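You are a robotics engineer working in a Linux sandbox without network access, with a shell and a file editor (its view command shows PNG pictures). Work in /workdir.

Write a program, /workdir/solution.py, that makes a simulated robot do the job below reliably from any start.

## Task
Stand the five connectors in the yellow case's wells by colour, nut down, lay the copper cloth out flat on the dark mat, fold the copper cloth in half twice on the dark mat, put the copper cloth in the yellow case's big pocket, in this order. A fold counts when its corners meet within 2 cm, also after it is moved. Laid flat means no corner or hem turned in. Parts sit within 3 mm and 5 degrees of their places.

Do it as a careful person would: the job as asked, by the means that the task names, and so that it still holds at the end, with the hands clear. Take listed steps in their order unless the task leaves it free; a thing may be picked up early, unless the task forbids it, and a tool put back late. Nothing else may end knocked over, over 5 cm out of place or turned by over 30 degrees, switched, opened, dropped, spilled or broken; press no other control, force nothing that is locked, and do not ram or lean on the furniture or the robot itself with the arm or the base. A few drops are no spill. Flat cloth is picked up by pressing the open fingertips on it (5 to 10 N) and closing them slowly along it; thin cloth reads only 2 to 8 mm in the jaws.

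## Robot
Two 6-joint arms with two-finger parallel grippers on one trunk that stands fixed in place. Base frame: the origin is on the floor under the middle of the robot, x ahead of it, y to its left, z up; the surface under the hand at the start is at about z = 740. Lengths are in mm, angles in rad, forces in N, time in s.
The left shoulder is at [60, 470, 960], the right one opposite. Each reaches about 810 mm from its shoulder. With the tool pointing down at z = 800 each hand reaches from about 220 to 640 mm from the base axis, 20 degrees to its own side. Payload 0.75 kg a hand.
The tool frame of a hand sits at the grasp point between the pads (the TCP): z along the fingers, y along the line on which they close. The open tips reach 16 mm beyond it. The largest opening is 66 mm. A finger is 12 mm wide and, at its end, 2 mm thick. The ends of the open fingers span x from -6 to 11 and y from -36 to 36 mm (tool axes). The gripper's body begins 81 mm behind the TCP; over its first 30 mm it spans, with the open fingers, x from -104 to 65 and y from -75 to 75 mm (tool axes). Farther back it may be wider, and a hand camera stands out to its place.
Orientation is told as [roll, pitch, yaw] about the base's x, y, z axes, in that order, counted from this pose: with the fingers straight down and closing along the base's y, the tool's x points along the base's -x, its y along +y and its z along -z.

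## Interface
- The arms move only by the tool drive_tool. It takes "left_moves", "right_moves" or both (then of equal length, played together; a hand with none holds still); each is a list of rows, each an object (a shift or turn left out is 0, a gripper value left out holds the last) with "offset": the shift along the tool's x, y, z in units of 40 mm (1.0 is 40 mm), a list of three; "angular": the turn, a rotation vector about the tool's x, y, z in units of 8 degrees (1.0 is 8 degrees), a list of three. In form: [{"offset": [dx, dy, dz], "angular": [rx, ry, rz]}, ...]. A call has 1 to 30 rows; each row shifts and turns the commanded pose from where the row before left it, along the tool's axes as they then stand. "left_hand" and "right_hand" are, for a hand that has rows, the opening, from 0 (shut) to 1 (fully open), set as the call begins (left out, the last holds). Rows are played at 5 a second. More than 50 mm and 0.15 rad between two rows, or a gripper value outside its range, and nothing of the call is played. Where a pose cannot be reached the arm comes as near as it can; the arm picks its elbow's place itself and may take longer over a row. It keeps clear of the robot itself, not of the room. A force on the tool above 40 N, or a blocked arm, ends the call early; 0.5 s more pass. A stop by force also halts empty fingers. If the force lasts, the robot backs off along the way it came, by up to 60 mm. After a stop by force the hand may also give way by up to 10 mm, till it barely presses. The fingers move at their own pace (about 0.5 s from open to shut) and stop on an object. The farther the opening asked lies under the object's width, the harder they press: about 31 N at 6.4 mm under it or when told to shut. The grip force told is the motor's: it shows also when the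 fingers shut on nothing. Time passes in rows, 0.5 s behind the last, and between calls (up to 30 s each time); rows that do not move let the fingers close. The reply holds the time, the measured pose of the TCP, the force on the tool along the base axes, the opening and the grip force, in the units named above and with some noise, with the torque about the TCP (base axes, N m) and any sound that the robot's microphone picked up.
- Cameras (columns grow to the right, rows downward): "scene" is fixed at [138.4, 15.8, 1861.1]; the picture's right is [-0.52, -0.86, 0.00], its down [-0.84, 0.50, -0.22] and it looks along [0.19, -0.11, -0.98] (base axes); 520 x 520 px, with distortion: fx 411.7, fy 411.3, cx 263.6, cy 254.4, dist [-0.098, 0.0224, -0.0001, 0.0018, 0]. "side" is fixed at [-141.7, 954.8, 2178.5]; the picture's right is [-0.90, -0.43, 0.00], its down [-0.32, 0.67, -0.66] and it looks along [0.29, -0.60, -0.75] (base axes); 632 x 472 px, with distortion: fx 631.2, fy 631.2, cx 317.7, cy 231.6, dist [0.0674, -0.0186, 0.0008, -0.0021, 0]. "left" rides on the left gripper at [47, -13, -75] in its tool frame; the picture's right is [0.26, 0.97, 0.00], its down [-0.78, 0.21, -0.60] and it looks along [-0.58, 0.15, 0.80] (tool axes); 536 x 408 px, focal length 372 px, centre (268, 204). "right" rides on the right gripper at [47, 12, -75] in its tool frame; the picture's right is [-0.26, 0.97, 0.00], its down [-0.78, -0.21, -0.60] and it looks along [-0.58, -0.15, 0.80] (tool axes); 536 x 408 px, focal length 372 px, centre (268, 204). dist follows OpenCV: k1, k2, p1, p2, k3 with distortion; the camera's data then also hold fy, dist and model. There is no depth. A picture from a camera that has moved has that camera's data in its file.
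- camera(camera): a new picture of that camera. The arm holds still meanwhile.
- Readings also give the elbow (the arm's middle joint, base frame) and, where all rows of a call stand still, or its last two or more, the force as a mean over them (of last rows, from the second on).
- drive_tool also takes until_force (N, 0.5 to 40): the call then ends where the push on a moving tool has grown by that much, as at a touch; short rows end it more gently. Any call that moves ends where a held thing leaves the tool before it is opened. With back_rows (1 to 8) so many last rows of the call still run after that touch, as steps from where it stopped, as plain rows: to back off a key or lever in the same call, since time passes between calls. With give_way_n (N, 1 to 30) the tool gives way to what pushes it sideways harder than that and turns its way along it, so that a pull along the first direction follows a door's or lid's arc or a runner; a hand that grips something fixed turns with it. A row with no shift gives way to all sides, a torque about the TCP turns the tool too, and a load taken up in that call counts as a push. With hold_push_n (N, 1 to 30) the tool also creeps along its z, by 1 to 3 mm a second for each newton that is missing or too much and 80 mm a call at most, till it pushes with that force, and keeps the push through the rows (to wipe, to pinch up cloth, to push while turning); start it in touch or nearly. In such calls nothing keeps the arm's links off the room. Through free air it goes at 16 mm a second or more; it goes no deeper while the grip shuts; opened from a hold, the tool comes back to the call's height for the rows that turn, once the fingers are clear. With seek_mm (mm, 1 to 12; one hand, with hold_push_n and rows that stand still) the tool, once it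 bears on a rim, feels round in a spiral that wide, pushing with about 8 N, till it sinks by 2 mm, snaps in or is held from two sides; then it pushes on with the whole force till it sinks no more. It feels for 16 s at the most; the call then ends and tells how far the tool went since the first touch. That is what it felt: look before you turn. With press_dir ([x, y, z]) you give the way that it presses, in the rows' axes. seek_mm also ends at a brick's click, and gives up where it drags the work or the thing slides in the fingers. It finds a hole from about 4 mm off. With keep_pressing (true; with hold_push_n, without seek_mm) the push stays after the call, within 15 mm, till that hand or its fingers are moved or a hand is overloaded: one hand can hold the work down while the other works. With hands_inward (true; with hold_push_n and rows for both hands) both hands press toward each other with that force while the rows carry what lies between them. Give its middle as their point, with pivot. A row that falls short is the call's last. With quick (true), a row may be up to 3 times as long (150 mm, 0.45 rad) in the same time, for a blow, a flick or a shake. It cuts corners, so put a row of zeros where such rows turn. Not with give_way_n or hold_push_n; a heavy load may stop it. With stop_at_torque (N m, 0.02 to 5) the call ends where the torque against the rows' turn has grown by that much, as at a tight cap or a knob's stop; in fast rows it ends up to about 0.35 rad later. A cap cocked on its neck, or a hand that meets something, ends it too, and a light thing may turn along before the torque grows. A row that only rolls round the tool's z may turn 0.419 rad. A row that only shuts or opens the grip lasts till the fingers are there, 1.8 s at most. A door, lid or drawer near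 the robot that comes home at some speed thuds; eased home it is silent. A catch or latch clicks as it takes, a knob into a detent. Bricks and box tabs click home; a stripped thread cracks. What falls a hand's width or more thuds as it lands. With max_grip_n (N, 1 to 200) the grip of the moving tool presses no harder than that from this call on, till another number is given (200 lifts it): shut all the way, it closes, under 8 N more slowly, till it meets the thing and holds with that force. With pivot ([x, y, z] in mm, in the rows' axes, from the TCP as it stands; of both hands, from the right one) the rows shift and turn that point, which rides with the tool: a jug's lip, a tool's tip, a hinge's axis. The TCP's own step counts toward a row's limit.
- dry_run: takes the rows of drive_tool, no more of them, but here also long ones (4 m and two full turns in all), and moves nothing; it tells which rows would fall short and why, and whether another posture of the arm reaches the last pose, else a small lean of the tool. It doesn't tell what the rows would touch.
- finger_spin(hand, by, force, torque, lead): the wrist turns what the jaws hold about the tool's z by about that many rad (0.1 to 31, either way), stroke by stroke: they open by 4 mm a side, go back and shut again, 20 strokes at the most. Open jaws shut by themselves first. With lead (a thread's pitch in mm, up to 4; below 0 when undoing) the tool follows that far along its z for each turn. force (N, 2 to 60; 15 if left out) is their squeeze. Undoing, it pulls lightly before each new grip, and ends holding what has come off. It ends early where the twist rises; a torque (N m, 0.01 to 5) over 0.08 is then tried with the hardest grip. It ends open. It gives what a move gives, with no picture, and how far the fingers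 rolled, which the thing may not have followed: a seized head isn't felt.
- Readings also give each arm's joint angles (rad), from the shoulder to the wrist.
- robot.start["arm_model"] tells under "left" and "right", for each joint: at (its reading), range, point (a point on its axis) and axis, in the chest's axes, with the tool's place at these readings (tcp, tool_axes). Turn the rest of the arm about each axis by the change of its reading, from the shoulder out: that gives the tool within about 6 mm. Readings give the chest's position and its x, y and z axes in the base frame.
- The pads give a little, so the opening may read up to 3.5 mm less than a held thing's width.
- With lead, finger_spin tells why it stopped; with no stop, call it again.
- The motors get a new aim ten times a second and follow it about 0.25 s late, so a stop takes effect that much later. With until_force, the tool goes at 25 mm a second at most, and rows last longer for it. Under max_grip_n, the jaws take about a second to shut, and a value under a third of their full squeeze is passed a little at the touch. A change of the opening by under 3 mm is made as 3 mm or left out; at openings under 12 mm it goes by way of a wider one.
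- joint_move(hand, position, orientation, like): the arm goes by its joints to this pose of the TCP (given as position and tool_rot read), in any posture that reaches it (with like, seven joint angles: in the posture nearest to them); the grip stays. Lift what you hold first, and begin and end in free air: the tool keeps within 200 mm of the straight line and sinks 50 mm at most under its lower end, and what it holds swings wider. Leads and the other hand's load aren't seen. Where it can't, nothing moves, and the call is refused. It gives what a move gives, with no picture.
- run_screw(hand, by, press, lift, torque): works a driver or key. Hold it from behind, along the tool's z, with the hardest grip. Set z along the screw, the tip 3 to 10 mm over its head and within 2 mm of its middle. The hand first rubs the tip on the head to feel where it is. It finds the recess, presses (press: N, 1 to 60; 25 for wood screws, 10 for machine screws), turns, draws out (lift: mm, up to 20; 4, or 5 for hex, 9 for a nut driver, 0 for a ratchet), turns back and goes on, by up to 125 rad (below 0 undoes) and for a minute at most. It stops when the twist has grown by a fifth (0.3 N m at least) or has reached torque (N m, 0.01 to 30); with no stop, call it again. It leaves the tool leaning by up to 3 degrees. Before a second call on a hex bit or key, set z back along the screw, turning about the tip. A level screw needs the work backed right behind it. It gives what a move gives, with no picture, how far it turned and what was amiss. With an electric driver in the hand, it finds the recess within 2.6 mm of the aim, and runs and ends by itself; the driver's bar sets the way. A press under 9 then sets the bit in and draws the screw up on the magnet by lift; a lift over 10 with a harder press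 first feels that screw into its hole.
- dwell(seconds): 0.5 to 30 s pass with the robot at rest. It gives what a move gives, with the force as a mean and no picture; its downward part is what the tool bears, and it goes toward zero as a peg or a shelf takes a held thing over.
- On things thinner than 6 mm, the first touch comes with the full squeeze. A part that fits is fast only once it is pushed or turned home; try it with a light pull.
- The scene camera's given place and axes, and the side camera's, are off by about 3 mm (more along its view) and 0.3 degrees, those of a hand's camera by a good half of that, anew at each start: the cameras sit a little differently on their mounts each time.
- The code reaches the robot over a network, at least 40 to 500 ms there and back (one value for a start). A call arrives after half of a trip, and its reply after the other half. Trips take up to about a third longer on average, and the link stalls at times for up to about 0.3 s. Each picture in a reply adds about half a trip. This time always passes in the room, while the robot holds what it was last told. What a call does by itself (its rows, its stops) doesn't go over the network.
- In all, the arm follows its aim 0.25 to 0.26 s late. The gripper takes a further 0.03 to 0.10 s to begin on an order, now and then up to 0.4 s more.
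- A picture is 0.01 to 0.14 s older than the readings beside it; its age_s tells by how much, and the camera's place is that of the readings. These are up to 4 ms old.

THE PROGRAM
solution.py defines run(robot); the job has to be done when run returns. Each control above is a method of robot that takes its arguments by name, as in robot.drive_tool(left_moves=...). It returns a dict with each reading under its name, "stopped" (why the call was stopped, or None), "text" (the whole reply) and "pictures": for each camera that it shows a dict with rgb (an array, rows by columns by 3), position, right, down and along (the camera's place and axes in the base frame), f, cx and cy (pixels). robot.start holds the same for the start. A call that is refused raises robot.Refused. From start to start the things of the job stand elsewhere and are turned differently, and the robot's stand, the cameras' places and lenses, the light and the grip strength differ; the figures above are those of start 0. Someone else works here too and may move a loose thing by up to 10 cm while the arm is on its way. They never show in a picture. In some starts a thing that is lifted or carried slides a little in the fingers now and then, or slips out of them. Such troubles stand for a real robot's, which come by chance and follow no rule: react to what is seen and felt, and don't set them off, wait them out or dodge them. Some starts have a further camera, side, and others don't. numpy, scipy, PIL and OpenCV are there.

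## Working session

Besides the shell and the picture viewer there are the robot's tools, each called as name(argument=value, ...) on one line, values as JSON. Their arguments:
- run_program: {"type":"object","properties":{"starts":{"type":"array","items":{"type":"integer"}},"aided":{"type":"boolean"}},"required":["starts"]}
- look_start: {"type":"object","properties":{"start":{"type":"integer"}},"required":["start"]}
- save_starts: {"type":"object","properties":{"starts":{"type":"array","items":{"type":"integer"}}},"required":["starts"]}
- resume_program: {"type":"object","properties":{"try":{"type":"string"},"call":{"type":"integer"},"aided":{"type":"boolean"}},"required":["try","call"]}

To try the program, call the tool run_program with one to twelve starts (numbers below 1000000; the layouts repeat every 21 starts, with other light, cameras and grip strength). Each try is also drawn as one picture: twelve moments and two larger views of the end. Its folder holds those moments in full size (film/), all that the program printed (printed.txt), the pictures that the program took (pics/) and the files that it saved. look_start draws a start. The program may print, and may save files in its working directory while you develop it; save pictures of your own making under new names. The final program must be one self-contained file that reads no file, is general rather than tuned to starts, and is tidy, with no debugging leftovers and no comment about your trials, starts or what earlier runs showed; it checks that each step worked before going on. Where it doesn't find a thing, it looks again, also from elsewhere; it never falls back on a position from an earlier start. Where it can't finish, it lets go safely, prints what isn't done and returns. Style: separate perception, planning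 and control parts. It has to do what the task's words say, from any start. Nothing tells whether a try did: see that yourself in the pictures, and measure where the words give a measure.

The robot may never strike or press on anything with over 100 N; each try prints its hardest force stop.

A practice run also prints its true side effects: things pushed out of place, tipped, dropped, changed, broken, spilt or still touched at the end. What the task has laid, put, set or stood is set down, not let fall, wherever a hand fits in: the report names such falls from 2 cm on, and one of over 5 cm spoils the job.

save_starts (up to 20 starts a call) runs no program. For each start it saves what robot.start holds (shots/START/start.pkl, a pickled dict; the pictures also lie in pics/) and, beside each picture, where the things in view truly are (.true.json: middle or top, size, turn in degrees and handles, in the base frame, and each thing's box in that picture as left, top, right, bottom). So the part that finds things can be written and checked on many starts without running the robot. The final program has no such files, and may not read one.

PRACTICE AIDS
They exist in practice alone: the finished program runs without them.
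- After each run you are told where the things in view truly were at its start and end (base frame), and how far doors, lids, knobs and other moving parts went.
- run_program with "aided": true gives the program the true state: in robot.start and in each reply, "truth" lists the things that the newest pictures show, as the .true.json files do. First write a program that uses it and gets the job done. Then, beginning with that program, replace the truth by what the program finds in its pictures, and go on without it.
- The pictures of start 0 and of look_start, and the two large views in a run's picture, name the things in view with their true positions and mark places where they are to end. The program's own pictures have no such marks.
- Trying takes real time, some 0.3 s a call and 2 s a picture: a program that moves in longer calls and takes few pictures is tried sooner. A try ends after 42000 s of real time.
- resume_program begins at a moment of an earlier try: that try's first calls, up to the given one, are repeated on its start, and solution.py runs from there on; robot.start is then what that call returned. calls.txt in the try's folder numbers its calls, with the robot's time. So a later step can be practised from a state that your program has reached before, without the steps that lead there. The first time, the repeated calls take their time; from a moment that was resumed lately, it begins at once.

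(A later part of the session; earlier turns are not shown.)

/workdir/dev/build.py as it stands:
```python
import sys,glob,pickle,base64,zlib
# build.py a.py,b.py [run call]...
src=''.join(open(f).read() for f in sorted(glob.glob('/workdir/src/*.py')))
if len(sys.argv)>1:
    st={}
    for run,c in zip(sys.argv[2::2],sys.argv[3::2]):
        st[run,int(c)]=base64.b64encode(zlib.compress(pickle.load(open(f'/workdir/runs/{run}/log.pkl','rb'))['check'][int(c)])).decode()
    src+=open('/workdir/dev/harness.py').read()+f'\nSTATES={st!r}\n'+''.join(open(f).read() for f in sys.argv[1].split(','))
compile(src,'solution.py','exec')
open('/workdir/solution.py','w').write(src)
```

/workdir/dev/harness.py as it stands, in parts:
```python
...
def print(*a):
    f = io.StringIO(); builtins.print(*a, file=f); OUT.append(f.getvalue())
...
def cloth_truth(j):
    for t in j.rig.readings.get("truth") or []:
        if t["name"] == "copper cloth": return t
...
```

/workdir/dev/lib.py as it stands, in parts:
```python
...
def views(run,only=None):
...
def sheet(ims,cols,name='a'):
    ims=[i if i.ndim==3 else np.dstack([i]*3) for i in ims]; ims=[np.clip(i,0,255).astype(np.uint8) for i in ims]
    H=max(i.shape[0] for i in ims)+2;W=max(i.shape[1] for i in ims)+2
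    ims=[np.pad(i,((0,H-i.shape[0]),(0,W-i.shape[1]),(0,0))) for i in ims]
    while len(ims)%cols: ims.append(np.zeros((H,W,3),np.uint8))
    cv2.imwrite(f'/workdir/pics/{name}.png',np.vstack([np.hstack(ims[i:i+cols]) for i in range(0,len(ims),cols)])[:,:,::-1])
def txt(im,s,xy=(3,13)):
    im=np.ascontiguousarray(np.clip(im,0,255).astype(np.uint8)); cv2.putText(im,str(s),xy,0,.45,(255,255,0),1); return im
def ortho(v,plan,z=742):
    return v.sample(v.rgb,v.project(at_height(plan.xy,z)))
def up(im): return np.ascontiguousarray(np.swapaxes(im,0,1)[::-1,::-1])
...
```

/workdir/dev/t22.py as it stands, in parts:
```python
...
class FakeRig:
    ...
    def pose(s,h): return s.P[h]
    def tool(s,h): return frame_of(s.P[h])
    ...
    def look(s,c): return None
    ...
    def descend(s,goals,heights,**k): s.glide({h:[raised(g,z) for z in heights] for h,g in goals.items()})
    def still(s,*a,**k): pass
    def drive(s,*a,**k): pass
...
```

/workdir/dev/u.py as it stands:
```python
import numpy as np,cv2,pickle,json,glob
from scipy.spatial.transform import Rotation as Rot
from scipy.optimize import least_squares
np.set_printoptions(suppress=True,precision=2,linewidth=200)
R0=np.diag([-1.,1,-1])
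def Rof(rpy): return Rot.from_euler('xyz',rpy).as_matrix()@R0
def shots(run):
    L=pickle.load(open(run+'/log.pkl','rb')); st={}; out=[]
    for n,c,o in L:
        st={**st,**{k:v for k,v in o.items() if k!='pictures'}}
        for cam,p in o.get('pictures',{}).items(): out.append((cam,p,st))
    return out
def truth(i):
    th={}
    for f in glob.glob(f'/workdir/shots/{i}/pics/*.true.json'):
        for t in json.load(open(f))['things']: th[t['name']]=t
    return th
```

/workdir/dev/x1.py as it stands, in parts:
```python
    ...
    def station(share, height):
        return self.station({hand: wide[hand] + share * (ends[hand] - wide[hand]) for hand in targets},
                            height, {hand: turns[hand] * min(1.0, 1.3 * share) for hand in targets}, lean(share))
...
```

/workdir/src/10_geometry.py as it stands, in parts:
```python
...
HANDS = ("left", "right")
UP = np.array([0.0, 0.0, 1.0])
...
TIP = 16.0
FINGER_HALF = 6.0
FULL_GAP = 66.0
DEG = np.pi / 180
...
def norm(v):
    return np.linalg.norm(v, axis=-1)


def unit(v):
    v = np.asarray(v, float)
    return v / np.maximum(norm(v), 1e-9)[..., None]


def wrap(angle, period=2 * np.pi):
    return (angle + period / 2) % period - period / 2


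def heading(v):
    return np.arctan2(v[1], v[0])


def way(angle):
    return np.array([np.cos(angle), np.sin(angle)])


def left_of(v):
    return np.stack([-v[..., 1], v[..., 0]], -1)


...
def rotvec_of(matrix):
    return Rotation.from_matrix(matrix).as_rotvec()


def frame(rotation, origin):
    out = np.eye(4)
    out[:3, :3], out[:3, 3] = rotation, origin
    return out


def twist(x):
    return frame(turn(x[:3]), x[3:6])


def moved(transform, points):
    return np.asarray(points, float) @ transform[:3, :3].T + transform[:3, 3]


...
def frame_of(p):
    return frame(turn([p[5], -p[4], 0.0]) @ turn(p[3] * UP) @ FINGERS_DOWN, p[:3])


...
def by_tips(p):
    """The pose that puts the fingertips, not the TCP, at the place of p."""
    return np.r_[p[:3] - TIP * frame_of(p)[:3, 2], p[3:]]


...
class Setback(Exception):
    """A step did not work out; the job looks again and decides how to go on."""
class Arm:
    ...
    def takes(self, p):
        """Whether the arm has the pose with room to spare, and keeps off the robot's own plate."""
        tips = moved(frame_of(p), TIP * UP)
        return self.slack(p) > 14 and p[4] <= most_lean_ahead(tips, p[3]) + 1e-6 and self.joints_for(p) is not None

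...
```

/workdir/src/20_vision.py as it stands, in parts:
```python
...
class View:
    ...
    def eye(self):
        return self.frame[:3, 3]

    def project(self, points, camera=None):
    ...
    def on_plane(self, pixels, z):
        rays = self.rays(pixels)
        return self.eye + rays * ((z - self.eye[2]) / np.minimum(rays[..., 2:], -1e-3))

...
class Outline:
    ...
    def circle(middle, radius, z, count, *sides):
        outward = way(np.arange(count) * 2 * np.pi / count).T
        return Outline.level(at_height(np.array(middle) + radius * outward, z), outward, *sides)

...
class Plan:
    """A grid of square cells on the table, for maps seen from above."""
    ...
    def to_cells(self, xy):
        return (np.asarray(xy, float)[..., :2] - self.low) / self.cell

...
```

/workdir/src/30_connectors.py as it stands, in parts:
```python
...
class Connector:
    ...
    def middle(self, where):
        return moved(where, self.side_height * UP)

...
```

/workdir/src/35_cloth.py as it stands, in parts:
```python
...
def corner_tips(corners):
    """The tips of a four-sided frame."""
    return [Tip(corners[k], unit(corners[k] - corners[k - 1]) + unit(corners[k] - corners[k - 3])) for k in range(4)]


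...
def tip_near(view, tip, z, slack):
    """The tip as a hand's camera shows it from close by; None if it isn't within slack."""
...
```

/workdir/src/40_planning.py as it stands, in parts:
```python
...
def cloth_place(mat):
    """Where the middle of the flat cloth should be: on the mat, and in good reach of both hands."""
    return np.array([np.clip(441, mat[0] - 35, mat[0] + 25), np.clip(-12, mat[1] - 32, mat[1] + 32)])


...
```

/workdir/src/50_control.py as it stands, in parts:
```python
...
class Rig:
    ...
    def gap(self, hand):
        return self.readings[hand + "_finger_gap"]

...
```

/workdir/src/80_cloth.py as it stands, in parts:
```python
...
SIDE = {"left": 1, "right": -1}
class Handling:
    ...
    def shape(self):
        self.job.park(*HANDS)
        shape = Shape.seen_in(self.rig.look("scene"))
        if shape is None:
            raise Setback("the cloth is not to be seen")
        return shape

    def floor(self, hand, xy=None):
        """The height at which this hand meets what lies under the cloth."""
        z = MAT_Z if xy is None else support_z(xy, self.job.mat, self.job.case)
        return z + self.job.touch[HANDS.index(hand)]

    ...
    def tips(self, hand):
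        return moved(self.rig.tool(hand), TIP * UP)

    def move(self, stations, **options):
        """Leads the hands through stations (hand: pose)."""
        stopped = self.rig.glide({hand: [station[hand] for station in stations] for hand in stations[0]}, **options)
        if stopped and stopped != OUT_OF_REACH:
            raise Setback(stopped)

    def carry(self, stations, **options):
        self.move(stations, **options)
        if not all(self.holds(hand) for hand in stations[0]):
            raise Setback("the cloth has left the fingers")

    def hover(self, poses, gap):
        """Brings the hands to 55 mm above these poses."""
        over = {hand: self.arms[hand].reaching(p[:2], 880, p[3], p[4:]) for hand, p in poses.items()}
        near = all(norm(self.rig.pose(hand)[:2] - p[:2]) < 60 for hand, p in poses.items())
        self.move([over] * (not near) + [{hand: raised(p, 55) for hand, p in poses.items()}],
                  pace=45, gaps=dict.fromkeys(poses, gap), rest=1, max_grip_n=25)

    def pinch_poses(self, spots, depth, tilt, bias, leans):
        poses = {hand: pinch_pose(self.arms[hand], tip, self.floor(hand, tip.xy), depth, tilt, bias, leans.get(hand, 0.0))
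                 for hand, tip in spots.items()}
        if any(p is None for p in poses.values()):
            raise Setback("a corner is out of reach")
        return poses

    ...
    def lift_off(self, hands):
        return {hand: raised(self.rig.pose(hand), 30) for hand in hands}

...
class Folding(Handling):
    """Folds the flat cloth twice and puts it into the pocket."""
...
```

```bash
cd /workdir/runs; ls -ld --time-style=full-iso 037_start*/log.txt 037_start0/solution.py | awk '{print $7,$9}' | cut -c1-8,19-; nproc; for s in 5 7 8; do echo == $s; grep -v "text: \['stopped" 037_start$s/log.txt | grep -v "frame\|seen\|down \[" | sed 's/, /,/g' | cut -c1-200 | tail -32 | grep -v "File\|pinched"; done
```

```text
04:44:09 037_start0/log.txt
04:02:27 037_start0/solution.py
04:41:17 037_start1/log.txt
04:33:03 037_start10/log.txt
04:32:30 037_start11/log.txt
04:36:41 037_start12/log.txt
04:28:34 037_start2/log.txt
04:42:01 037_start4/log.txt
04:23:51 037_start5/log.txt
04:26:37 037_start6/log.txt
04:26:22 037_start7/log.txt
04:24:01 037_start8/log.txt
04:30:56 037_start9/log.txt
2
== 5
   pinch 46 [('l',[-6,-11,2],'yaw -45 lean 2',0.0)]
   pinch 56 [('l',[-13,-20,1],'yaw -45 lean 2',7.7)]
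[92] SHAPE 0.615/0.59 len 422 h 236 true [[570,241,741],[334,30,743],[568,-172,769],[432,97,745]]
[92] LAY_BY_EDGE {l:Tip([565,239],67,f5) r:Tip([329,27],-176,f4)} 
   pinch 38 [('l',[-2,-10,0],'yaw -22 lean 2',1.4),('r',[9,5,0],'yaw 94 lean 2',1.9)]
[112] SHAPE 0.979/0.95 len 452 h 220 true [[297,148,746],[289,-159,743],[609,-177,745],[576,139,743]]
[112] LAY_BY_EDGE {l:Tip([580,141],51,f14) r:Tip([606,-178],-43,f4)} 
   pinch 38 [('l',[-9,-19,0],'yaw -39 lean 9',2.2),('r',[-6,10,0],'yaw 46 lean 10',1.6)]
[132] SHAPE 1.019/0.98 len 455 h 215 true [[594,161,743],[592,-143,744],[278,-167,748],[290,138,755]]
[132] BRUSH Tip([583,-152],-30,f16) 
[144] SHAPE 1.023/0.99 len 455 h 217 true [[594,161,743],[593,-142,743],[282,-171,743],[290,138,755]]
[144] BRUSH Tip([586,-151],-25,f18) 
[156] SHAPE 1.015/0.98 len 450 h 216 true [[593,161,743],[599,-140,743],[291,-172,743],[290,136,755]]
[156] FOLD_ONCE 
   SETBACK a corner is not where it was
Traceback (most recent call last):
<run_path>.Setback: a corner is not where it was

== 7
   pinch 38 [('l',[-2,-16,4],'yaw -5 lean 2',2.6)]
[67] SHAPE 0.421/0.41 len 340 h 137 true [[331,14,746],[472,248,743],[345,237,741],[386,-14,743]]
[67] DRAG_OUT Tip([347,236],123,f4) 
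   pinch 38 [('l',[11,-15,-1],'yaw 33 lean 2',1.7)]
[83] SHAPE 0.443/0.44 len 417 h 151 true [[484,284,741],[357,155,742],[398,-74,752],[362,176,741]]
[83] LAY_BY_EDGE {l:Tip([518,326],56,f9) r:Tip([310,165],156,f25)} 
   pinch 38 [('l',[-4,-12,2],'yaw -33 lean 2',2.9),('r',[14,-1,9],'yaw 67 lean 29',0.0)]
  [102] text: ['right hand out of reach,approached as far as the arm can: row 3 (row 3: joint 2 at its end (1 is at the shoulder); short by 0.0 mm and 0.0 rad)']
   pinch 46 [('r',[27,3,0],'yaw 67 lean 29',3.2)]
[113] SHAPE 0.836/0.82 len 408 h 197 true [[282,53,754],[337,-195,743],[499,-230,743],[565,82,743]]
[113] LAY_BY_EDGE {l:Tip([566,82],45,f4) r:Tip([504,-228],-50,f13)} 
   pinch 38 [('l',[-5,-10,0],'yaw -45 lean 17',1.7),('r',[-8,15,-1],'yaw 40 lean 2',3.5)]
[133] SHAPE 0.787/0.77 len 409 h 201 true [[584,51,743],[519,-240,744],[332,-208,752],[327,97,745]]
[133] LAY_BY_EDGE {l:Tip([581,52],34,f7) r:Tip([516,-240],-47,f16)} 
   pinch 38 [('l',[-8,-8,1],'yaw -55 lean 28',1.4),('r',[-6,11,-1],'yaw 43 lean 2',2.3)]
   SETBACK the cloth has left the fingers
  [145] stopped: stopped in row 28 (left hand): the held thing left the tool; the commanded pose is now the measured one
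[148] SHAPE 0.296/0.29 len 304 h 96 true [[461,74,754],[378,-79,752],[460,-42,743],[620,75,751]]
Traceback (most recent call last):
<run_path>.Setback: the cloth does not come to lie flat

== 8
   pinch 38 [('l',[8,-12,4],'yaw 31 lean 2',2.4)]
[54] SHAPE 0.330/0.33 len 319 h 102 true [[384,69,762],[402,231,743],[383,230,741],[456,49,747]]
[54] DRAG_OUT Tip([304,61],-179,f14) 
   pinch 38 [('l',[12,-8,0],'yaw -89 lean 2',2.4)]
[70] SHAPE 0.424/0.43 len 363 h 145 true [[361,4,770],[396,86,743],[334,289,741],[496,233,746]]
[70] DRAG_OUT Tip([346,290],94,f17) 
   pinch 38 [('l',[6,-15,0],'yaw 4 lean 2',2.4)]
[86] SHAPE 0.381/0.39 len 407 h 82 true [[438,320,741],[372,176,741],[368,-73,743],[358,199,788]]
[86] STRETCH_DIAGONAL {l:Tip([463,317],73,f34) r:Tip([375,-80],-120,f17)}
   pinch 38 [('l',[3,-13,2],'yaw -17 lean 2',2.0),('r',[7,13,-1],'yaw -30 lean 2',2.4)]
[104] SHAPE 0.504/0.5 len 436 h 209 true [[533,247,755],[328,14,743],[548,-190,743],[339,39,744]]
[104] LAY_BY_EDGE {l:Tip([541,240],91,f21) r:Tip([332,9],-177,f9)} 
   pinch 38 [('l',[1,-13,1],'yaw 1 lean 2',1.6),('r',[12,6,1],'yaw 92 lean 2',2.4)]
   SETBACK the cloth has left the fingers
[119] SHAPE 0.274/0.28 len 343 h 102 true [[715,195,754],[492,103,743],[470,-38,744],[467,28,754]]
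[119] DRAG_OUT Tip([475,-43],-116,f4) 
   pinch 38 [('l',[8,5,1],'yaw -26 lean 24',1.6)]
[135] SHAPE 0.375/0.39 len 446 h 80 true [[371,385,753],[308,227,741],[391,-62,757],[434,240,741]]
Traceback (most recent call last):
<run_path>.Setback: the cloth does not come to lie flat
```

```bash
cd /workdir/dev; cat > x2.py <<'E'

VAR={}
def corners_now(self):
    t=cloth_truth(self.job)
    return np.array(t['own_corners'],float) if t else None
def trace(self,tag,hands=HANDS,cams=('scene',)):
    c=None
    for h in cams:
        self.rig.look(h); c2=corners_now(self); c=c if c2 is None else c2
    print('   [%d] %s'%(NCALL[0],tag),' | '.join('%s %s g%.1f'%(h[0],self.tips(h).round().astype(int).tolist(),self.rig.gap(h)) for h in hands),'C',None if c is None else c.round().astype(int).tolist())
def tuck_pose(self,hand,xy,yaw,liked=0.0,tilt=0.0):
    arm=self.arms[hand]
    for lean in sorted(np.arange(-0.6, 0.63, 0.03), key=lambda lean: abs(lean - liked)):
        edge = FINGER_HALF * np.clip(lean / 0.1, -1, 1)
        p = by_tips(pose(xy + edge * way(yaw), self.floor(hand) + edge * np.sin(lean), yaw, lean * way(yaw)+tilt*left_of(way(yaw))))
        if arm.takes(p): return p
    raise Setback('reach')
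def press(self,poses,gap,push,follow=0.0):
    rig=self.rig
    rig.descend({hand: p - np.r_[11 * p[4:], 0, 0, 0, 0] for hand, p in poses.items()}, [36, 22, 10], gaps=dict.fromkeys(poses, gap))
    rig.still(poses, 5, hold_push_n=push)
    print('   down',[(h[0],(rig.pose(h)-p)[:3].round(1).tolist(),((rig.pose(h)-p)[4:]/DEG).round(1).tolist()) for h,p in poses.items()])
    for h,p in poses.items(): self.yaws[h]=p[3]
    rig.drive({h:[np.r_[0,0,0,0,follow/3,0]]*3+[np.zeros(6)]*3 for h in poses}, gaps=dict.fromkeys(poses, 0), hold_push_n=push)
    print('   shut',[(h[0],(rig.pose(h)-p)[:3].round(1).tolist(),rig.gap(h)) for h,p in poses.items()])
def fold_once(self,shape):
    nr,fr,fl,nl=shape.frame(); across=unit(fl+nl-nr-fr)
    spots={'left':(fl+nl)/2-16*across,'right':(fr+nr)/2+16*across}
    poses={h:tuck_pose(self,h,spots[h],heading(-SIDE[h]*across)) for h in HANDS}
    self.hover(poses,FULL_GAP); trace(self,'hover',cams=HANDS)
    press(self,poses,VAR['gap'],VAR['push']); trace(self,'shut',cams=HANDS)
    half=norm(self.tips('left')-self.tips('right'))/2+VAR['taut']; y=cloth_place(self.job.mat)[1]+10
    swing=wrap(np.pi/2-heading(across)); turns=dict.fromkeys(HANDS,swing)
    def st(x,h,lean=0.): return self.station({k:(x,y+SIDE[k]*half) for k in HANDS},h,turns,dict.fromkeys(HANDS,(lean,0)))
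    self.carry([self.lift_off(HANDS),st(shape.middle[0],120),st(shape.middle[0],185)],pace=20,rest=2); trace(self,'up',cams=('scene','side'))
    x0=VAR['hem']
    self.carry([st(x0-50,180)],pace=25,rest=4)
    self.carry([st(x0-20,148),st(x0+25,115,-.1),st(x0+80,65,-.25)],pace=14); trace(self,'half',cams=('side','left'))
    self.carry([st(x0+125,25,-.35),st(x0+143,12,-.35)],pace=12); trace(self,'laid',cams=('left',))
    self.rig.still(HANDS,2,gaps=dict.fromkeys(HANDS,20))
    self.move([st(x0+155,20,-.35),st(x0+175,70,-.3)],pace=12); trace(self,'away',cams=HANDS)
Folding.fold_once=fold_once
E
cat > e18.py <<'E'
def experiment(job):
    VAR.update(gap=40,push=8,taut=3,hem=295)
    F=Folding(job); shape=F.shape(); F.fold_once(shape); F.shape()
E
python3 build.py x2.py,c4.py,e18.py 037_start11 92
```

```text
(no output)
```

resume_program(try="037_start11", call=92, aided=true)

```text
start 11: the program ran to its end; ended at 246 s after 12 calls; force stops 0; side effects: shield cloth is still touched; picture: runs/038_start11/film.png
truly, at the start (base frame, mm): red attenuator middle [337.0, -535.0, 768.0], turned -47.0 degrees; orange attenuator middle [242.0, -434.0, 768.0], turned 10.0 degrees; blue attenuator middle [241.0, -276.0, 768.0], turned -82.0 degrees; white finned load middle [252.0, -501.0, 769.0], turned -94.0 degrees; green stub aerial middle [251.0, -336.0, 780.0], turned -102.0 degrees; copper cloth middle [482.0, 247.0, 759.0], its own corners [[527.0, 341.0, 746.0], [482.0, 265.0, 741.0], [417.0, 141.0, 743.0], [543.0, 295.0, 741.0]], 22% lying open; dark mat top [430.0, -30.0, 742.0], turned -90.0 degrees; yellow case's big pocket top [465.0, -375.0, 744.0], turned -90.0 degrees; yellow case middle [435.0, -375.0, 757.0], turned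 -90.0 degrees
truly, at the end (base frame, mm): red attenuator middle [337.0, -535.0, 768.0], turned -47.0 degrees; orange attenuator middle [242.0, -434.0, 768.0], turned 10.0 degrees; blue attenuator middle [241.0, -276.0, 768.0], turned -82.0 degrees; white finned load middle [252.0, -501.0, 769.0], turned -94.0 degrees; green stub aerial middle [251.0, -336.0, 780.0], turned -102.0 degrees; copper cloth middle [442.0, -43.0, 784.0], its own corners [[600.0, 94.0, 743.0], [289.0, 80.0, 743.0], [398.0, -221.0, 770.0], [467.0, -196.0, 758.0]], 63% lying open; dark mat top [430.0, -30.0, 742.0], turned -90.0 degrees; yellow case's big pocket top [465.0, -375.0, 744.0], turned -90.0 degrees; yellow case middle [435.0, -375.0, 757.0], turned -90.0 degrees; leaflet middle [787.0, -1.0, 873.0], turned -86.0 degrees
EXCEPTION
```

```bash
cd /workdir/dev; cat t13.py; cat > t25.py <<'E'
from lib import *
# t25.py run|- cols [lo hi] : all pictures of a run in one sheet
run=sys.argv[1] if sys.argv[1]!='-' else sorted(os.listdir('/workdir/runs'))[-1]
lo=int(sys.argv[3]) if len(sys.argv)>3 else 0; hi=int(sys.argv[4]) if len(sys.argv)>4 else 9999
ims=[]
for v in views(run,lambda d:lo<=d['call']<=hi):
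    im=np.clip(v.rgb*1.35,0,255).astype(np.uint8).copy()
    if v.camera in HANDS: im=cv2.resize(im[:360,50:490],(330,270),interpolation=cv2.INTER_AREA)
    elif v.camera=='scene':
        pl=Plan((215,-490 if 'w' in sys.argv[5:] else -270),(655,50 if 'w' in sys.argv[5:] else 270),1.63); im=np.clip(ortho(v,pl)*1.5,0,255).astype(np.uint8)
        t=[t for t in v.info['truth'] or [] if 'cloth' in t['name']]
        for k in (t[0]['own_corners'] if t else []): cv2.circle(im,tuple(np.rint(pl.to_cells(v.on_plane(v.project(np.array(k,float)),742))).astype(int)),2,(0,255,0),1)
        im=up(im)
    else:
        c=v.project(np.array([400.,-330 if 'w' in sys.argv[5:] else -10,800])); im=cv2.resize(cv2.getRectSubPix(im,(165,135),tuple(map(float,c))),None,fx=2,fy=2,interpolation=cv2.INTER_CUBIC)
    ims.append(txt(im,'%s %d'%(v.camera,v.call)))
sheet(ims,int(sys.argv[2]))
E
cat > res.sh <<'E'
#!/bin/bash
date; cd /workdir/runs; R=$(ls | tail -1); echo $R; cat $R/log.txt | grep -v "text: \['stopped" | sed 's/, /,/g'; cd ../dev; python3 t25.py $R ${1:-5} ${2:-0} ${3:-9999} $4
E
./res.sh 5
```

```text
from lib import *
run,lo,hi=sys.argv[1],int(sys.argv[2]),int(sys.argv[3]); cols=int(sys.argv[4]) if len(sys.argv)>4 else 3
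V=views(run,lambda d:lo<=d['call']<=hi); pl=Plan((200,-520),(700,330),1.4); ims=[]
for v in V:
    if v.camera=='scene':
        im=np.clip(ortho(v,pl)*1.5,0,255).astype(np.uint8)
        t=[t for t in v.info['truth'] or [] if 'cloth' in t['name']]
        for c in (t[0]['own_corners'] if t else []): cv2.circle(im,tuple(np.rint(pl.to_cells(c)).astype(int)),3,(0,255,0),1)
        im=up(im)
    else: im=v.rgb*1.3
    ims.append(txt(cv2.resize(np.clip(im,0,255).astype(np.uint8),None,fx=.75,fy=.75,interpolation=cv2.INTER_AREA),'%s %d'%(v.camera,v.call)))
sheet(ims,cols)
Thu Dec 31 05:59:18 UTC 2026
038_start11
resumed ('037_start11',92) 218.6 219.0
[93] SHAPE 0.998/0.96 len 461 h 223 true [[606,154,744],[289,136,743],[274,-166,748],[595,-167,744]]
      frame [[277,-166],[599,-173],[613,157],[293,147]] [322,330,320,314] ['Tip([298,138],116,f10)','Tip([606,150],46,f9)','Tip([289,-65],177,f7)','Tip([292,6],176,f7)']
      MEET xy 321 xyz 321
[93] FOLD_ONCE 
   [96] hover l [461,149,797] g65.8 | r [436,-163,791] g65.8 C [[606,154,744],[289,136,743],[274,-166,748],[595,-167,744]]
   down [('l',[-1.2,1.9,1.2],[-0.2,0.3]),('r',[1.8,2.0,0.4],[0.3,0.5])]
   shut [('l',[2.5,-0.1,1.1],1.4),('r',[2.6,4.4,0.4],10.1)]
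   [103] shut l [455,136,746] g1.4 | r [442,-149,743] g10.1 C [[605,154,743],[290,137,743],[296,-181,744],[590,-170,744]]
   SETBACK the cloth has left the fingers
ack (most recent call last):
  File "solution.py",line 1825,in run
    experiment(job)
  File "solution.py",line 1915,in experiment
    F=Folding(job); shape=F.shape(); F.fold_once(shape); F.shape()
  File "solution.py",line 1888,in g
    try: r=f(self,*a,**k)
  File "solution.py",line 1868,in fold_once
    self.carry([self.lift_off(HANDS),st(shape.middle[0],120),st(shape.middle[0],185)],pace=20,rest=2); trace(self,'up',cams=('scene','side'))
  File "solution.py",line 1512,in carry
    raise Setback("the cloth has left the fingers")
<run_path>.Setback: the cloth has left the fingers
```

View /workdir/pics/a.png

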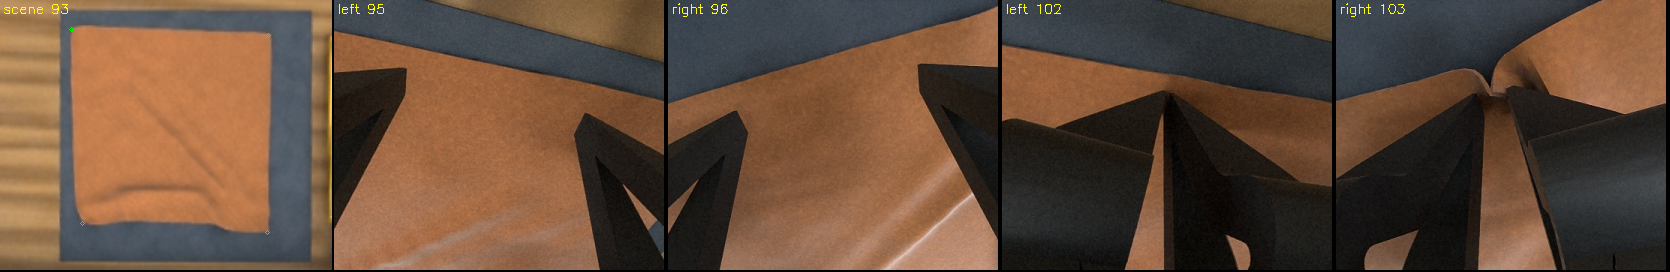

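```bash
cd /workdir/dev; cat >> x2.py <<'E'
def edge_pose(self,hand,xy,outward,depth,tilt,yaw,liked=0.0):
    closing=left_of(way(yaw)); return tuck_pose(self,hand,xy-depth*outward,yaw,liked,-tilt*np.sign(closing@outward))
def press(self,poses,gap,push,follow=None):
    rig=self.rig; follow=follow or {}
    rig.descend({hand: p - np.r_[11 * p[4:], 0, 0, 0, 0] for hand, p in poses.items()}, [36, 22, 10], gaps=dict.fromkeys(poses, gap))
    rig.still(poses, 5, hold_push_n=push)
    print('   down',[(h[0],(rig.pose(h)-p)[:3].round(1).tolist(),((rig.pose(h)-p)[4:]/DEG).round(1).tolist()) for h,p in poses.items()])
    for h,p in poses.items(): self.yaws[h]=p[3]
    rig.drive({h:[np.r_[0,0,0,0,frame_of(p)[:2,1]@follow.get(h,np.zeros(2))/2,0]]*2+[np.zeros(6)]*3 for h,p in poses.items()}, gaps=dict.fromkeys(poses, 0), hold_push_n=push)
    print('   shut',[(h[0],(rig.pose(h)-p)[:3].round(1).tolist(),rig.gap(h)) for h,p in poses.items()])
def fold_once(self,shape):
    nr,fr,fl,nl=shape.frame(); across=unit(fl+nl-nr-fr)
    spots={'left':(fl+nl)/2,'right':(fr+nr)/2}
    poses={h:edge_pose(self,h,spots[h],SIDE[h]*across,VAR['depth'],VAR['tilt']*DEG,heading(across)-np.pi/2) for h in HANDS}
    self.hover(poses,FULL_GAP); trace(self,'hover',cams=HANDS)
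    press(self,poses,VAR['gap'],VAR['push'],{h:-SIDE[h]*across*VAR['follow'] for h in HANDS}); trace(self,'shut',cams=HANDS)
    half=norm(self.tips('left')-self.tips('right'))/2+VAR['taut']; y=cloth_place(self.job.mat)[1]+10
    swing=wrap(np.pi/2-heading(across)); turns=dict.fromkeys(HANDS,swing)
    def st(x,h,lean=0.): return self.station({k:(x,y+SIDE[k]*half) for k in HANDS},h,turns,dict.fromkeys(HANDS,(lean,0)))
    self.carry([self.lift_off(HANDS),st(shape.middle[0],120),st(shape.middle[0],185)],pace=20,rest=2); trace(self,'up',cams=('scene','side'))
    x0=VAR['hem']
    self.carry([st(x0-50,180)],pace=25,rest=4)
    self.carry([st(x0-20,148),st(x0+25,115),st(x0+80,65)],pace=14); trace(self,'half',cams=('side','left'))
    self.carry([st(x0+130,25),st(x0+155,12)],pace=12); trace(self,'laid',cams=('left',))
    self.rig.still(HANDS,2,gaps=dict.fromkeys(HANDS,13))
    half+=15; a=st(x0+160,14); half+=25
    self.move([a,st(x0+165,20),st(x0+170,70)],pace=12); trace(self,'away',cams=HANDS)
Folding.fold_once=fold_once
E
cat > e18.py <<'E'
def experiment(job):
    VAR.update(gap=52,depth=16,tilt=2.5,follow=8,push=8,taut=4,hem=295)
    F=Folding(job); shape=F.shape(); F.fold_once(shape); F.shape()
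E
python3 build.py x2.py,c4.py,e18.py 037_start11 92
```

```text
(no output)
```

resume_program(try="037_start11", call=92, aided=true)

```text
start 11: the program ran to its end; ended at 269 s after 26 calls; force stops 0; side effects: none; picture: runs/039_start11/film.png
truly, at the start (base frame, mm): red attenuator middle [337.0, -535.0, 768.0], turned -47.0 degrees; orange attenuator middle [242.0, -434.0, 768.0], turned 10.0 degrees; blue attenuator middle [241.0, -276.0, 768.0], turned -82.0 degrees; white finned load middle [252.0, -501.0, 769.0], turned -94.0 degrees; green stub aerial middle [251.0, -336.0, 780.0], turned -102.0 degrees; copper cloth middle [482.0, 247.0, 759.0], its own corners [[527.0, 341.0, 746.0], [482.0, 265.0, 741.0], [417.0, 141.0, 743.0], [543.0, 295.0, 741.0]], 22% lying open; dark mat top [430.0, -30.0, 742.0], turned -90.0 degrees; yellow case's big pocket top [465.0, -375.0, 744.0], turned -90.0 degrees; yellow case middle [435.0, -375.0, 757.0], turned -90.0 degrees
truly, at the end (base frame, mm): red attenuator middle [337.0, -535.0, 768.0], turned -47.0 degrees; orange attenuator middle [242.0, -434.0, 768.0], turned 10.0 degrees; blue attenuator middle [241.0, -276.0, 768.0], turned -82.0 degrees; white finned load middle [252.0, -501.0, 769.0], turned -94.0 degrees; green stub aerial middle [251.0, -336.0, 780.0], turned -102.0 degrees; copper cloth middle [392.0, -10.0, 749.0], its own corners [[425.0, 119.0, 744.0], [287.0, 145.0, 743.0], [298.0, -178.0, 745.0], [368.0, -163.0, 743.0]], 56% lying open; dark mat top [430.0, -30.0, 742.0], turned -90.0 degrees; yellow case's big pocket top [465.0, -375.0, 744.0], turned -90.0 degrees
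```

```bash
cd /workdir/dev; ./res.sh 5 94
```

```text
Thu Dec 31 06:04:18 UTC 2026
039_start11
resumed ('037_start11',92) 218.6 219.0
[93] SHAPE 0.998/0.96 len 461 h 222 true [[606,154,744],[289,136,743],[274,-166,748],[595,-167,744]]
      frame [[277,-166],[599,-173],[613,158],[293,147]] [323,330,320,314] ['Tip([299,139],125,f10)','Tip([606,151],46,f9)','Tip([289,-65],178,f8)','Tip([292,6],-179,f7)']
      MEET xy 321 xyz 321
[93] FOLD_ONCE 
   [96] hover l [460,148,797] g65.8 | r [438,-161,791] g65.8 C [[606,154,744],[289,136,743],[274,-166,748],[595,-167,744]]
   down [('l',[-1.7,1.5,0.6],[-0.0,0.3]),('r',[-0.7,-1.1,-0.1],[-0.1,0.1])]
   shut [('l',[-0.7,-6.4,0.8],1.9),('r',[3.3,5.5,0.0],2.4)]
   [103] shut l [451,130,746] g1.9 | r [442,-148,743] g2.4 C [[591,152,743],[296,146,743],[289,-174,748],[582,-171,744]]
   [106] up l [442,140,908] g1.9 | r [439,-141,906] g2.4 C [[551,135,842],[418,154,784],[410,-163,793],[474,-160,798]]
   [110] half l [370,139,810] g1.9 | r [368,-143,806] g2.4 C [[425,120,743],[261,149,743],[248,-167,746],[351,-162,743]]
   [112] laid l [445,136,756] g1.9 | r [446,-141,755] g2.4 C [[424,119,743],[287,145,743],[298,-177,749],[368,-163,743]]
   [116] away l [458,180,800] g13.0 | r [458,-184,798] g13.2 C [[425,119,744],[287,145,743],[298,-178,745],[368,-163,743]]
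[118] SHAPE 0.591/0.56 len 366 h 156 true [[425,119,744],[287,145,743],[298,-178,745],[368,-163,743]]
      frame [[292,-178],[477,-166],[475,146],[277,148]] [186,313,198,326] ['Tip([289,140],148,f14)','Tip([466,140],35,f11)','Tip([300,-175],-155,f8)']
      MEET xy 140 xyz 140
```

View /workdir/pics/a.png

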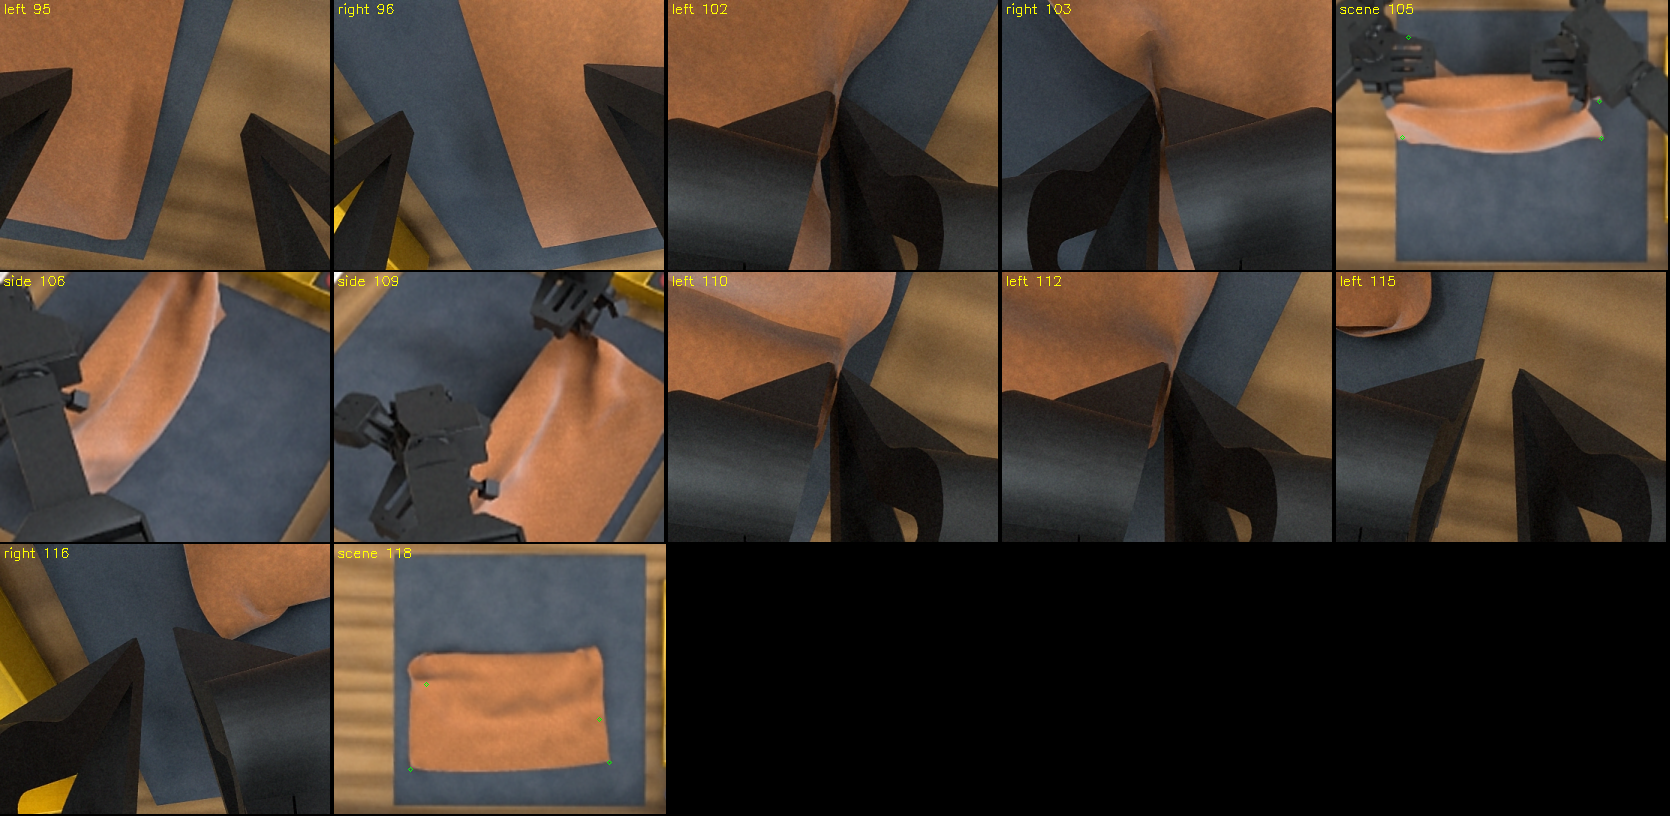

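```bash
cd /workdir/dev; cat > x3.py <<'E'

VAR={}
def corners_now(self):
    t=cloth_truth(self.job)
    return np.array(t['own_corners'],float) if t else None
def trace(self,tag,hands=HANDS):
    c=None
    for h in hands:
        self.rig.look(h); c2=corners_now(self); c=c if c2 is None else c2
    if c is None: print('   [%d] %s no truth'%(NCALL[0],tag)); return
    out=[]
    for h in hands:
        T=self.rig.tool(h); loc=moved(np.linalg.inv(T),c)-TIP*UP; k=np.argsort(norm(loc))[:2]
        o=self.spots[h].outward; s=np.sign(T[:2,1]@o); g=self.rig.gap(h)
        f=[moved(T,np.array([0,sg*s*g/2,TIP])) for sg in (-1,1)]
        rel=lambda p:[round((p[:2]-self.spots[h].xy)@o),round((p[:2]-self.spots[h].xy)@left_of(o)),round(p[2]-742,1)]
        out.append('%s g%.1f in %s out %s tip %s'%(h[0],g,rel(f[0]),rel(f[1]),[rel(c[j]) for j in k if norm(loc[j])<70]))
    print('   [%d] %s'%(NCALL[0],tag),' | '.join(out),'C',c.round().astype(int).tolist())
def step(self,hands,gap,shift,roll,push,pivot_gap,count=2):
    rows={}
    for h in hands:
        s=np.sign(self.rig.tool(h)[:2,1]@self.spots[h].outward)
        r=roll.get(h,0.0)*DEG
        piv=frame(np.eye(3),np.array([0,-s*pivot_gap/2,TIP]))
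        T=frame(np.eye(3),np.array([0,-s*shift/count,0]))@piv@twist(np.r_[-s*r/count,0,0,0,0,0])@np.linalg.inv(piv)
        rows[h]=[np.r_[rotvec_of(T[:3,:3]),T[:3,3]]]*count+[np.zeros(6)]
    self.rig.drive(rows,gaps=dict.fromkeys(hands,gap),hold_push_n=push)
E
cat > e18.py <<'E'
def experiment(job):
    F=Folding(job); shape=F.shape(); rig=job.rig
    nr,fr,fl,nl=corner_tips(shape.frame())
    for spots,roll in (({'left':fl,'right':fr},{'right':12}),({'left':nl,'right':nr},{'left':12})):
        F.spots=spots
        F.hover(F.pinch_poses(spots,9,3*DEG,0,{}),FULL_GAP)
        for h in HANDS: spots[h]=tip_near(rig.look(h),spots[h],744,30)
        poses=F.pinch_poses(spots,10,3*DEG,0,{})
        rig.descend({hand: p - np.r_[11 * p[4:], 0, 0, 0, 0] for hand, p in poses.items()}, [36, 22, 10], gaps=dict.fromkeys(poses, 40))
        rig.still(poses,5,hold_push_n=8); trace(F,'down')
        step(F,HANDS,26,7,{},8,40); trace(F,'26')
        step(F,HANDS,18,4,roll,8,22); trace(F,'18')
        step(F,HANDS,0,9,{},8,18); trace(F,'0')
        rig.still(HANDS,2,gaps=dict.fromkeys(HANDS,30)); F.move([F.lift_off(HANDS)],pace=15); trace(F,'open')
E
python3 build.py x3.py,c4.py,e18.py 037_start11 92
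```

```text
(no output)
```

resume_program(try="037_start11", call=92, aided=true)

```text
start 11: the program ran to its end; ended at 280 s after 45 calls; force stops 0; side effects: none; picture: runs/040_start11/film.png
truly, at the start (base frame, mm): red attenuator middle [337.0, -535.0, 768.0], turned -47.0 degrees; orange attenuator middle [242.0, -434.0, 768.0], turned 10.0 degrees; blue attenuator middle [241.0, -276.0, 768.0], turned -82.0 degrees; white finned load middle [252.0, -501.0, 769.0], turned -94.0 degrees; green stub aerial middle [251.0, -336.0, 780.0], turned -102.0 degrees; copper cloth middle [482.0, 247.0, 759.0], its own corners [[527.0, 341.0, 746.0], [482.0, 265.0, 741.0], [417.0, 141.0, 743.0], [543.0, 295.0, 741.0]], 22% lying open; dark mat top [430.0, -30.0, 742.0], turned -90.0 degrees; yellow case's big pocket top [465.0, -375.0, 744.0], turned -90.0 degrees; yellow case middle [435.0, -375.0, 757.0], turned -90.0 degrees
truly, at the end (base frame, mm): red attenuator middle [337.0, -535.0, 768.0], turned -47.0 degrees; orange attenuator middle [242.0, -434.0, 768.0], turned 10.0 degrees; blue attenuator middle [241.0, -276.0, 768.0], turned -82.0 degrees; white finned load middle [252.0, -501.0, 769.0], turned -94.0 degrees; green stub aerial middle [251.0, -336.0, 780.0], turned -102.0 degrees; copper cloth middle [436.0, -10.0, 744.0], its own corners [[601.0, 144.0, 749.0], [303.0, 127.0, 743.0], [282.0, -165.0, 750.0], [578.0, -158.0, 751.0]], 92% lying open; dark mat top [430.0, -30.0, 742.0], turned -90.0 degrees; yellow case's big pocket top [465.0, -375.0, 744.0], turned -90.0 degrees; yellow case middle [435.0, -375.0, 757.0], turned -90.0 degrees
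```

```bash
cd /workdir/dev; ./res.sh 6 94 | grep -v "frame\|MEET"; cat > t26.py <<'E'
from lib import *
# t26.py run|- cols lo hi : close crops at the fingertips, left then right
run=sys.argv[1] if sys.argv[1]!='-' else sorted(os.listdir('/workdir/runs'))[-1]
cols=int(sys.argv[2]); V=views(run,lambda d:d['camera'] in HANDS and int(sys.argv[3])<=d['call']<=int(sys.argv[4])); ims=[]
for h in HANDS:
    row=[]
    for v in V:
        if v.camera!=h: continue
        im=np.clip(v.rgb*1.5,0,255).astype(np.uint8).copy()
        t=[t for t in v.info['truth'] or [] if 'cloth' in t['name']]
        for k in (t[0]['own_corners'] if t else []):
            p=v.project(np.array(k,float))
            if np.abs(p).max()<2000 and norm(np.array(k)-v.tool[:3,3])<90: cv2.circle(im,tuple(np.rint(p).astype(int)),3,(0,255,0),1)
        row.append(txt(im[10:220,120:410],'%s %d'%(h,v.call)))
    ims+=row+[np.zeros((5,5,3))]*(-len(row)%cols)
sheet(ims,cols)
E
python3 t26.py - 6 94 999
```

```text
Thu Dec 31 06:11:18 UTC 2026
040_start11
resumed ('037_start11',92) 218.6 219.0
[93] SHAPE 0.998/0.96 len 461 h 222 true [[606,154,744],[289,136,743],[274,-166,748],[595,-167,744]]
   [102] down l g39.6 in [-28,-8,np.float64(7.5)] out [12,-8,np.float64(5.6)] tip [[2,5,np.float64(1.0)]] | r g39.6 in [-29,6,np.float64(2.3)] out [11,6,np.float64(0.3)] tip [[-3,0,np.float64(2.0)]] C [[606,154,743],[289,136,743],[274,-166,748],[595,-167,744]]
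   [105] 26 l g26.9 in [-20,-9,np.float64(6.8)] out [7,-9,np.float64(5.5)] tip [[4,5,np.float64(2.0)]] | r g25.4 in [-23,8,np.float64(1.7)] out [3,8,np.float64(0.4)] tip [[-2,2,np.float64(2.0)]] C [[607,155,744],[289,136,743],[274,-166,747],[597,-167,744]]
   [108] 18 l g15.4 in [-17,-10,np.float64(6.9)] out [-2,-10,np.float64(6.2)] tip [[0,4,np.float64(3.0)]] | r g17.8 in [-22,9,np.float64(2.1)] out [-4,8,np.float64(4.9)] tip [[-8,1,np.float64(6.0)]] C [[605,152,745],[289,137,743],[274,-165,744],[592,-163,748]]
   [111] 0 l g2.4 in [-17,-11,np.float64(7.0)] out [-15,-11,np.float64(6.9)] tip [[-14,-3,np.float64(13.0)]] | r g1.4 in [-19,9,np.float64(2.3)] out [-18,9,np.float64(2.6)] tip [[-21,2,np.float64(5.0)]] C [[600,137,755],[291,140,743],[274,-164,744],[584,-153,747]]
   [115] open l g30.0 in [-47,-6,np.float64(14.4)] out [-17,-7,np.float64(12.8)] tip [[-19,4,np.float64(23.0)]] | r g30.5 in [-43,6,np.float64(8.3)] out [-13,5,np.float64(13.2)] tip [[-21,-1,np.float64(9.0)]] C [[592,138,765],[291,140,743],[274,-165,744],[582,-155,751]]
   [124] down l g40.8 in [-33,1,np.float64(3.7)] out [8,1,np.float64(1.3)] tip [[3,0,np.float64(1.0)]] | r g40.8 in [-30,-1,np.float64(1.9)] out [11,-1,np.float64(-0.2)] tip [[2,-2,np.float64(2.0)]] C [[606,151,751],[291,140,743],[274,-165,744],[588,-147,751]]
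   [127] 26 l g26.2 in [-30,2,np.float64(3.3)] out [-4,2,np.float64(1.8)] tip [[-4,0,np.float64(1.0)]] | r g25.4 in [-23,-1,np.float64(1.3)] out [2,-1,np.float64(0.3)] tip [[1,-4,np.float64(4.0)]] C [[607,151,751],[295,135,743],[274,-163,746],[588,-147,751]]
   [130] 18 l g16.8 in [-27,4,np.float64(3.0)] out [-11,4,np.float64(5.6)] tip [[-10,0,np.float64(4.0)]] | r g16.3 in [-22,-1,np.float64(0.8)] out [-6,-1,np.float64(0.2)] tip [[-7,0,np.float64(14.0)]] C [[607,151,751],[300,131,746],[282,-161,756],[588,-147,751]]
   [133] 0 l g1.9 in [-27,4,np.float64(3.2)] out [-25,4,np.float64(3.5)] tip [[-24,0,np.float64(2.0)]] | r g1.7 in [-22,-2,np.float64(0.8)] out [-20,-2,np.float64(0.7)] tip [[-21,4,np.float64(13.0)]] C [[601,144,749],[309,121,744],[295,-154,755],[578,-158,751]]
   [137] open l g30.0 in [-38,3,np.float64(16.3)] out [-8,3,np.float64(21.8)] tip [[-15,0,np.float64(1.0)]] | r g29.8 in [-35,0,np.float64(19.2)] out [-6,0,np.float64(18.4)] tip [[-4,3,np.float64(8.0)]] C [[601,144,749],[303,127,743],[282,-165,750],[578,-158,751]]
```

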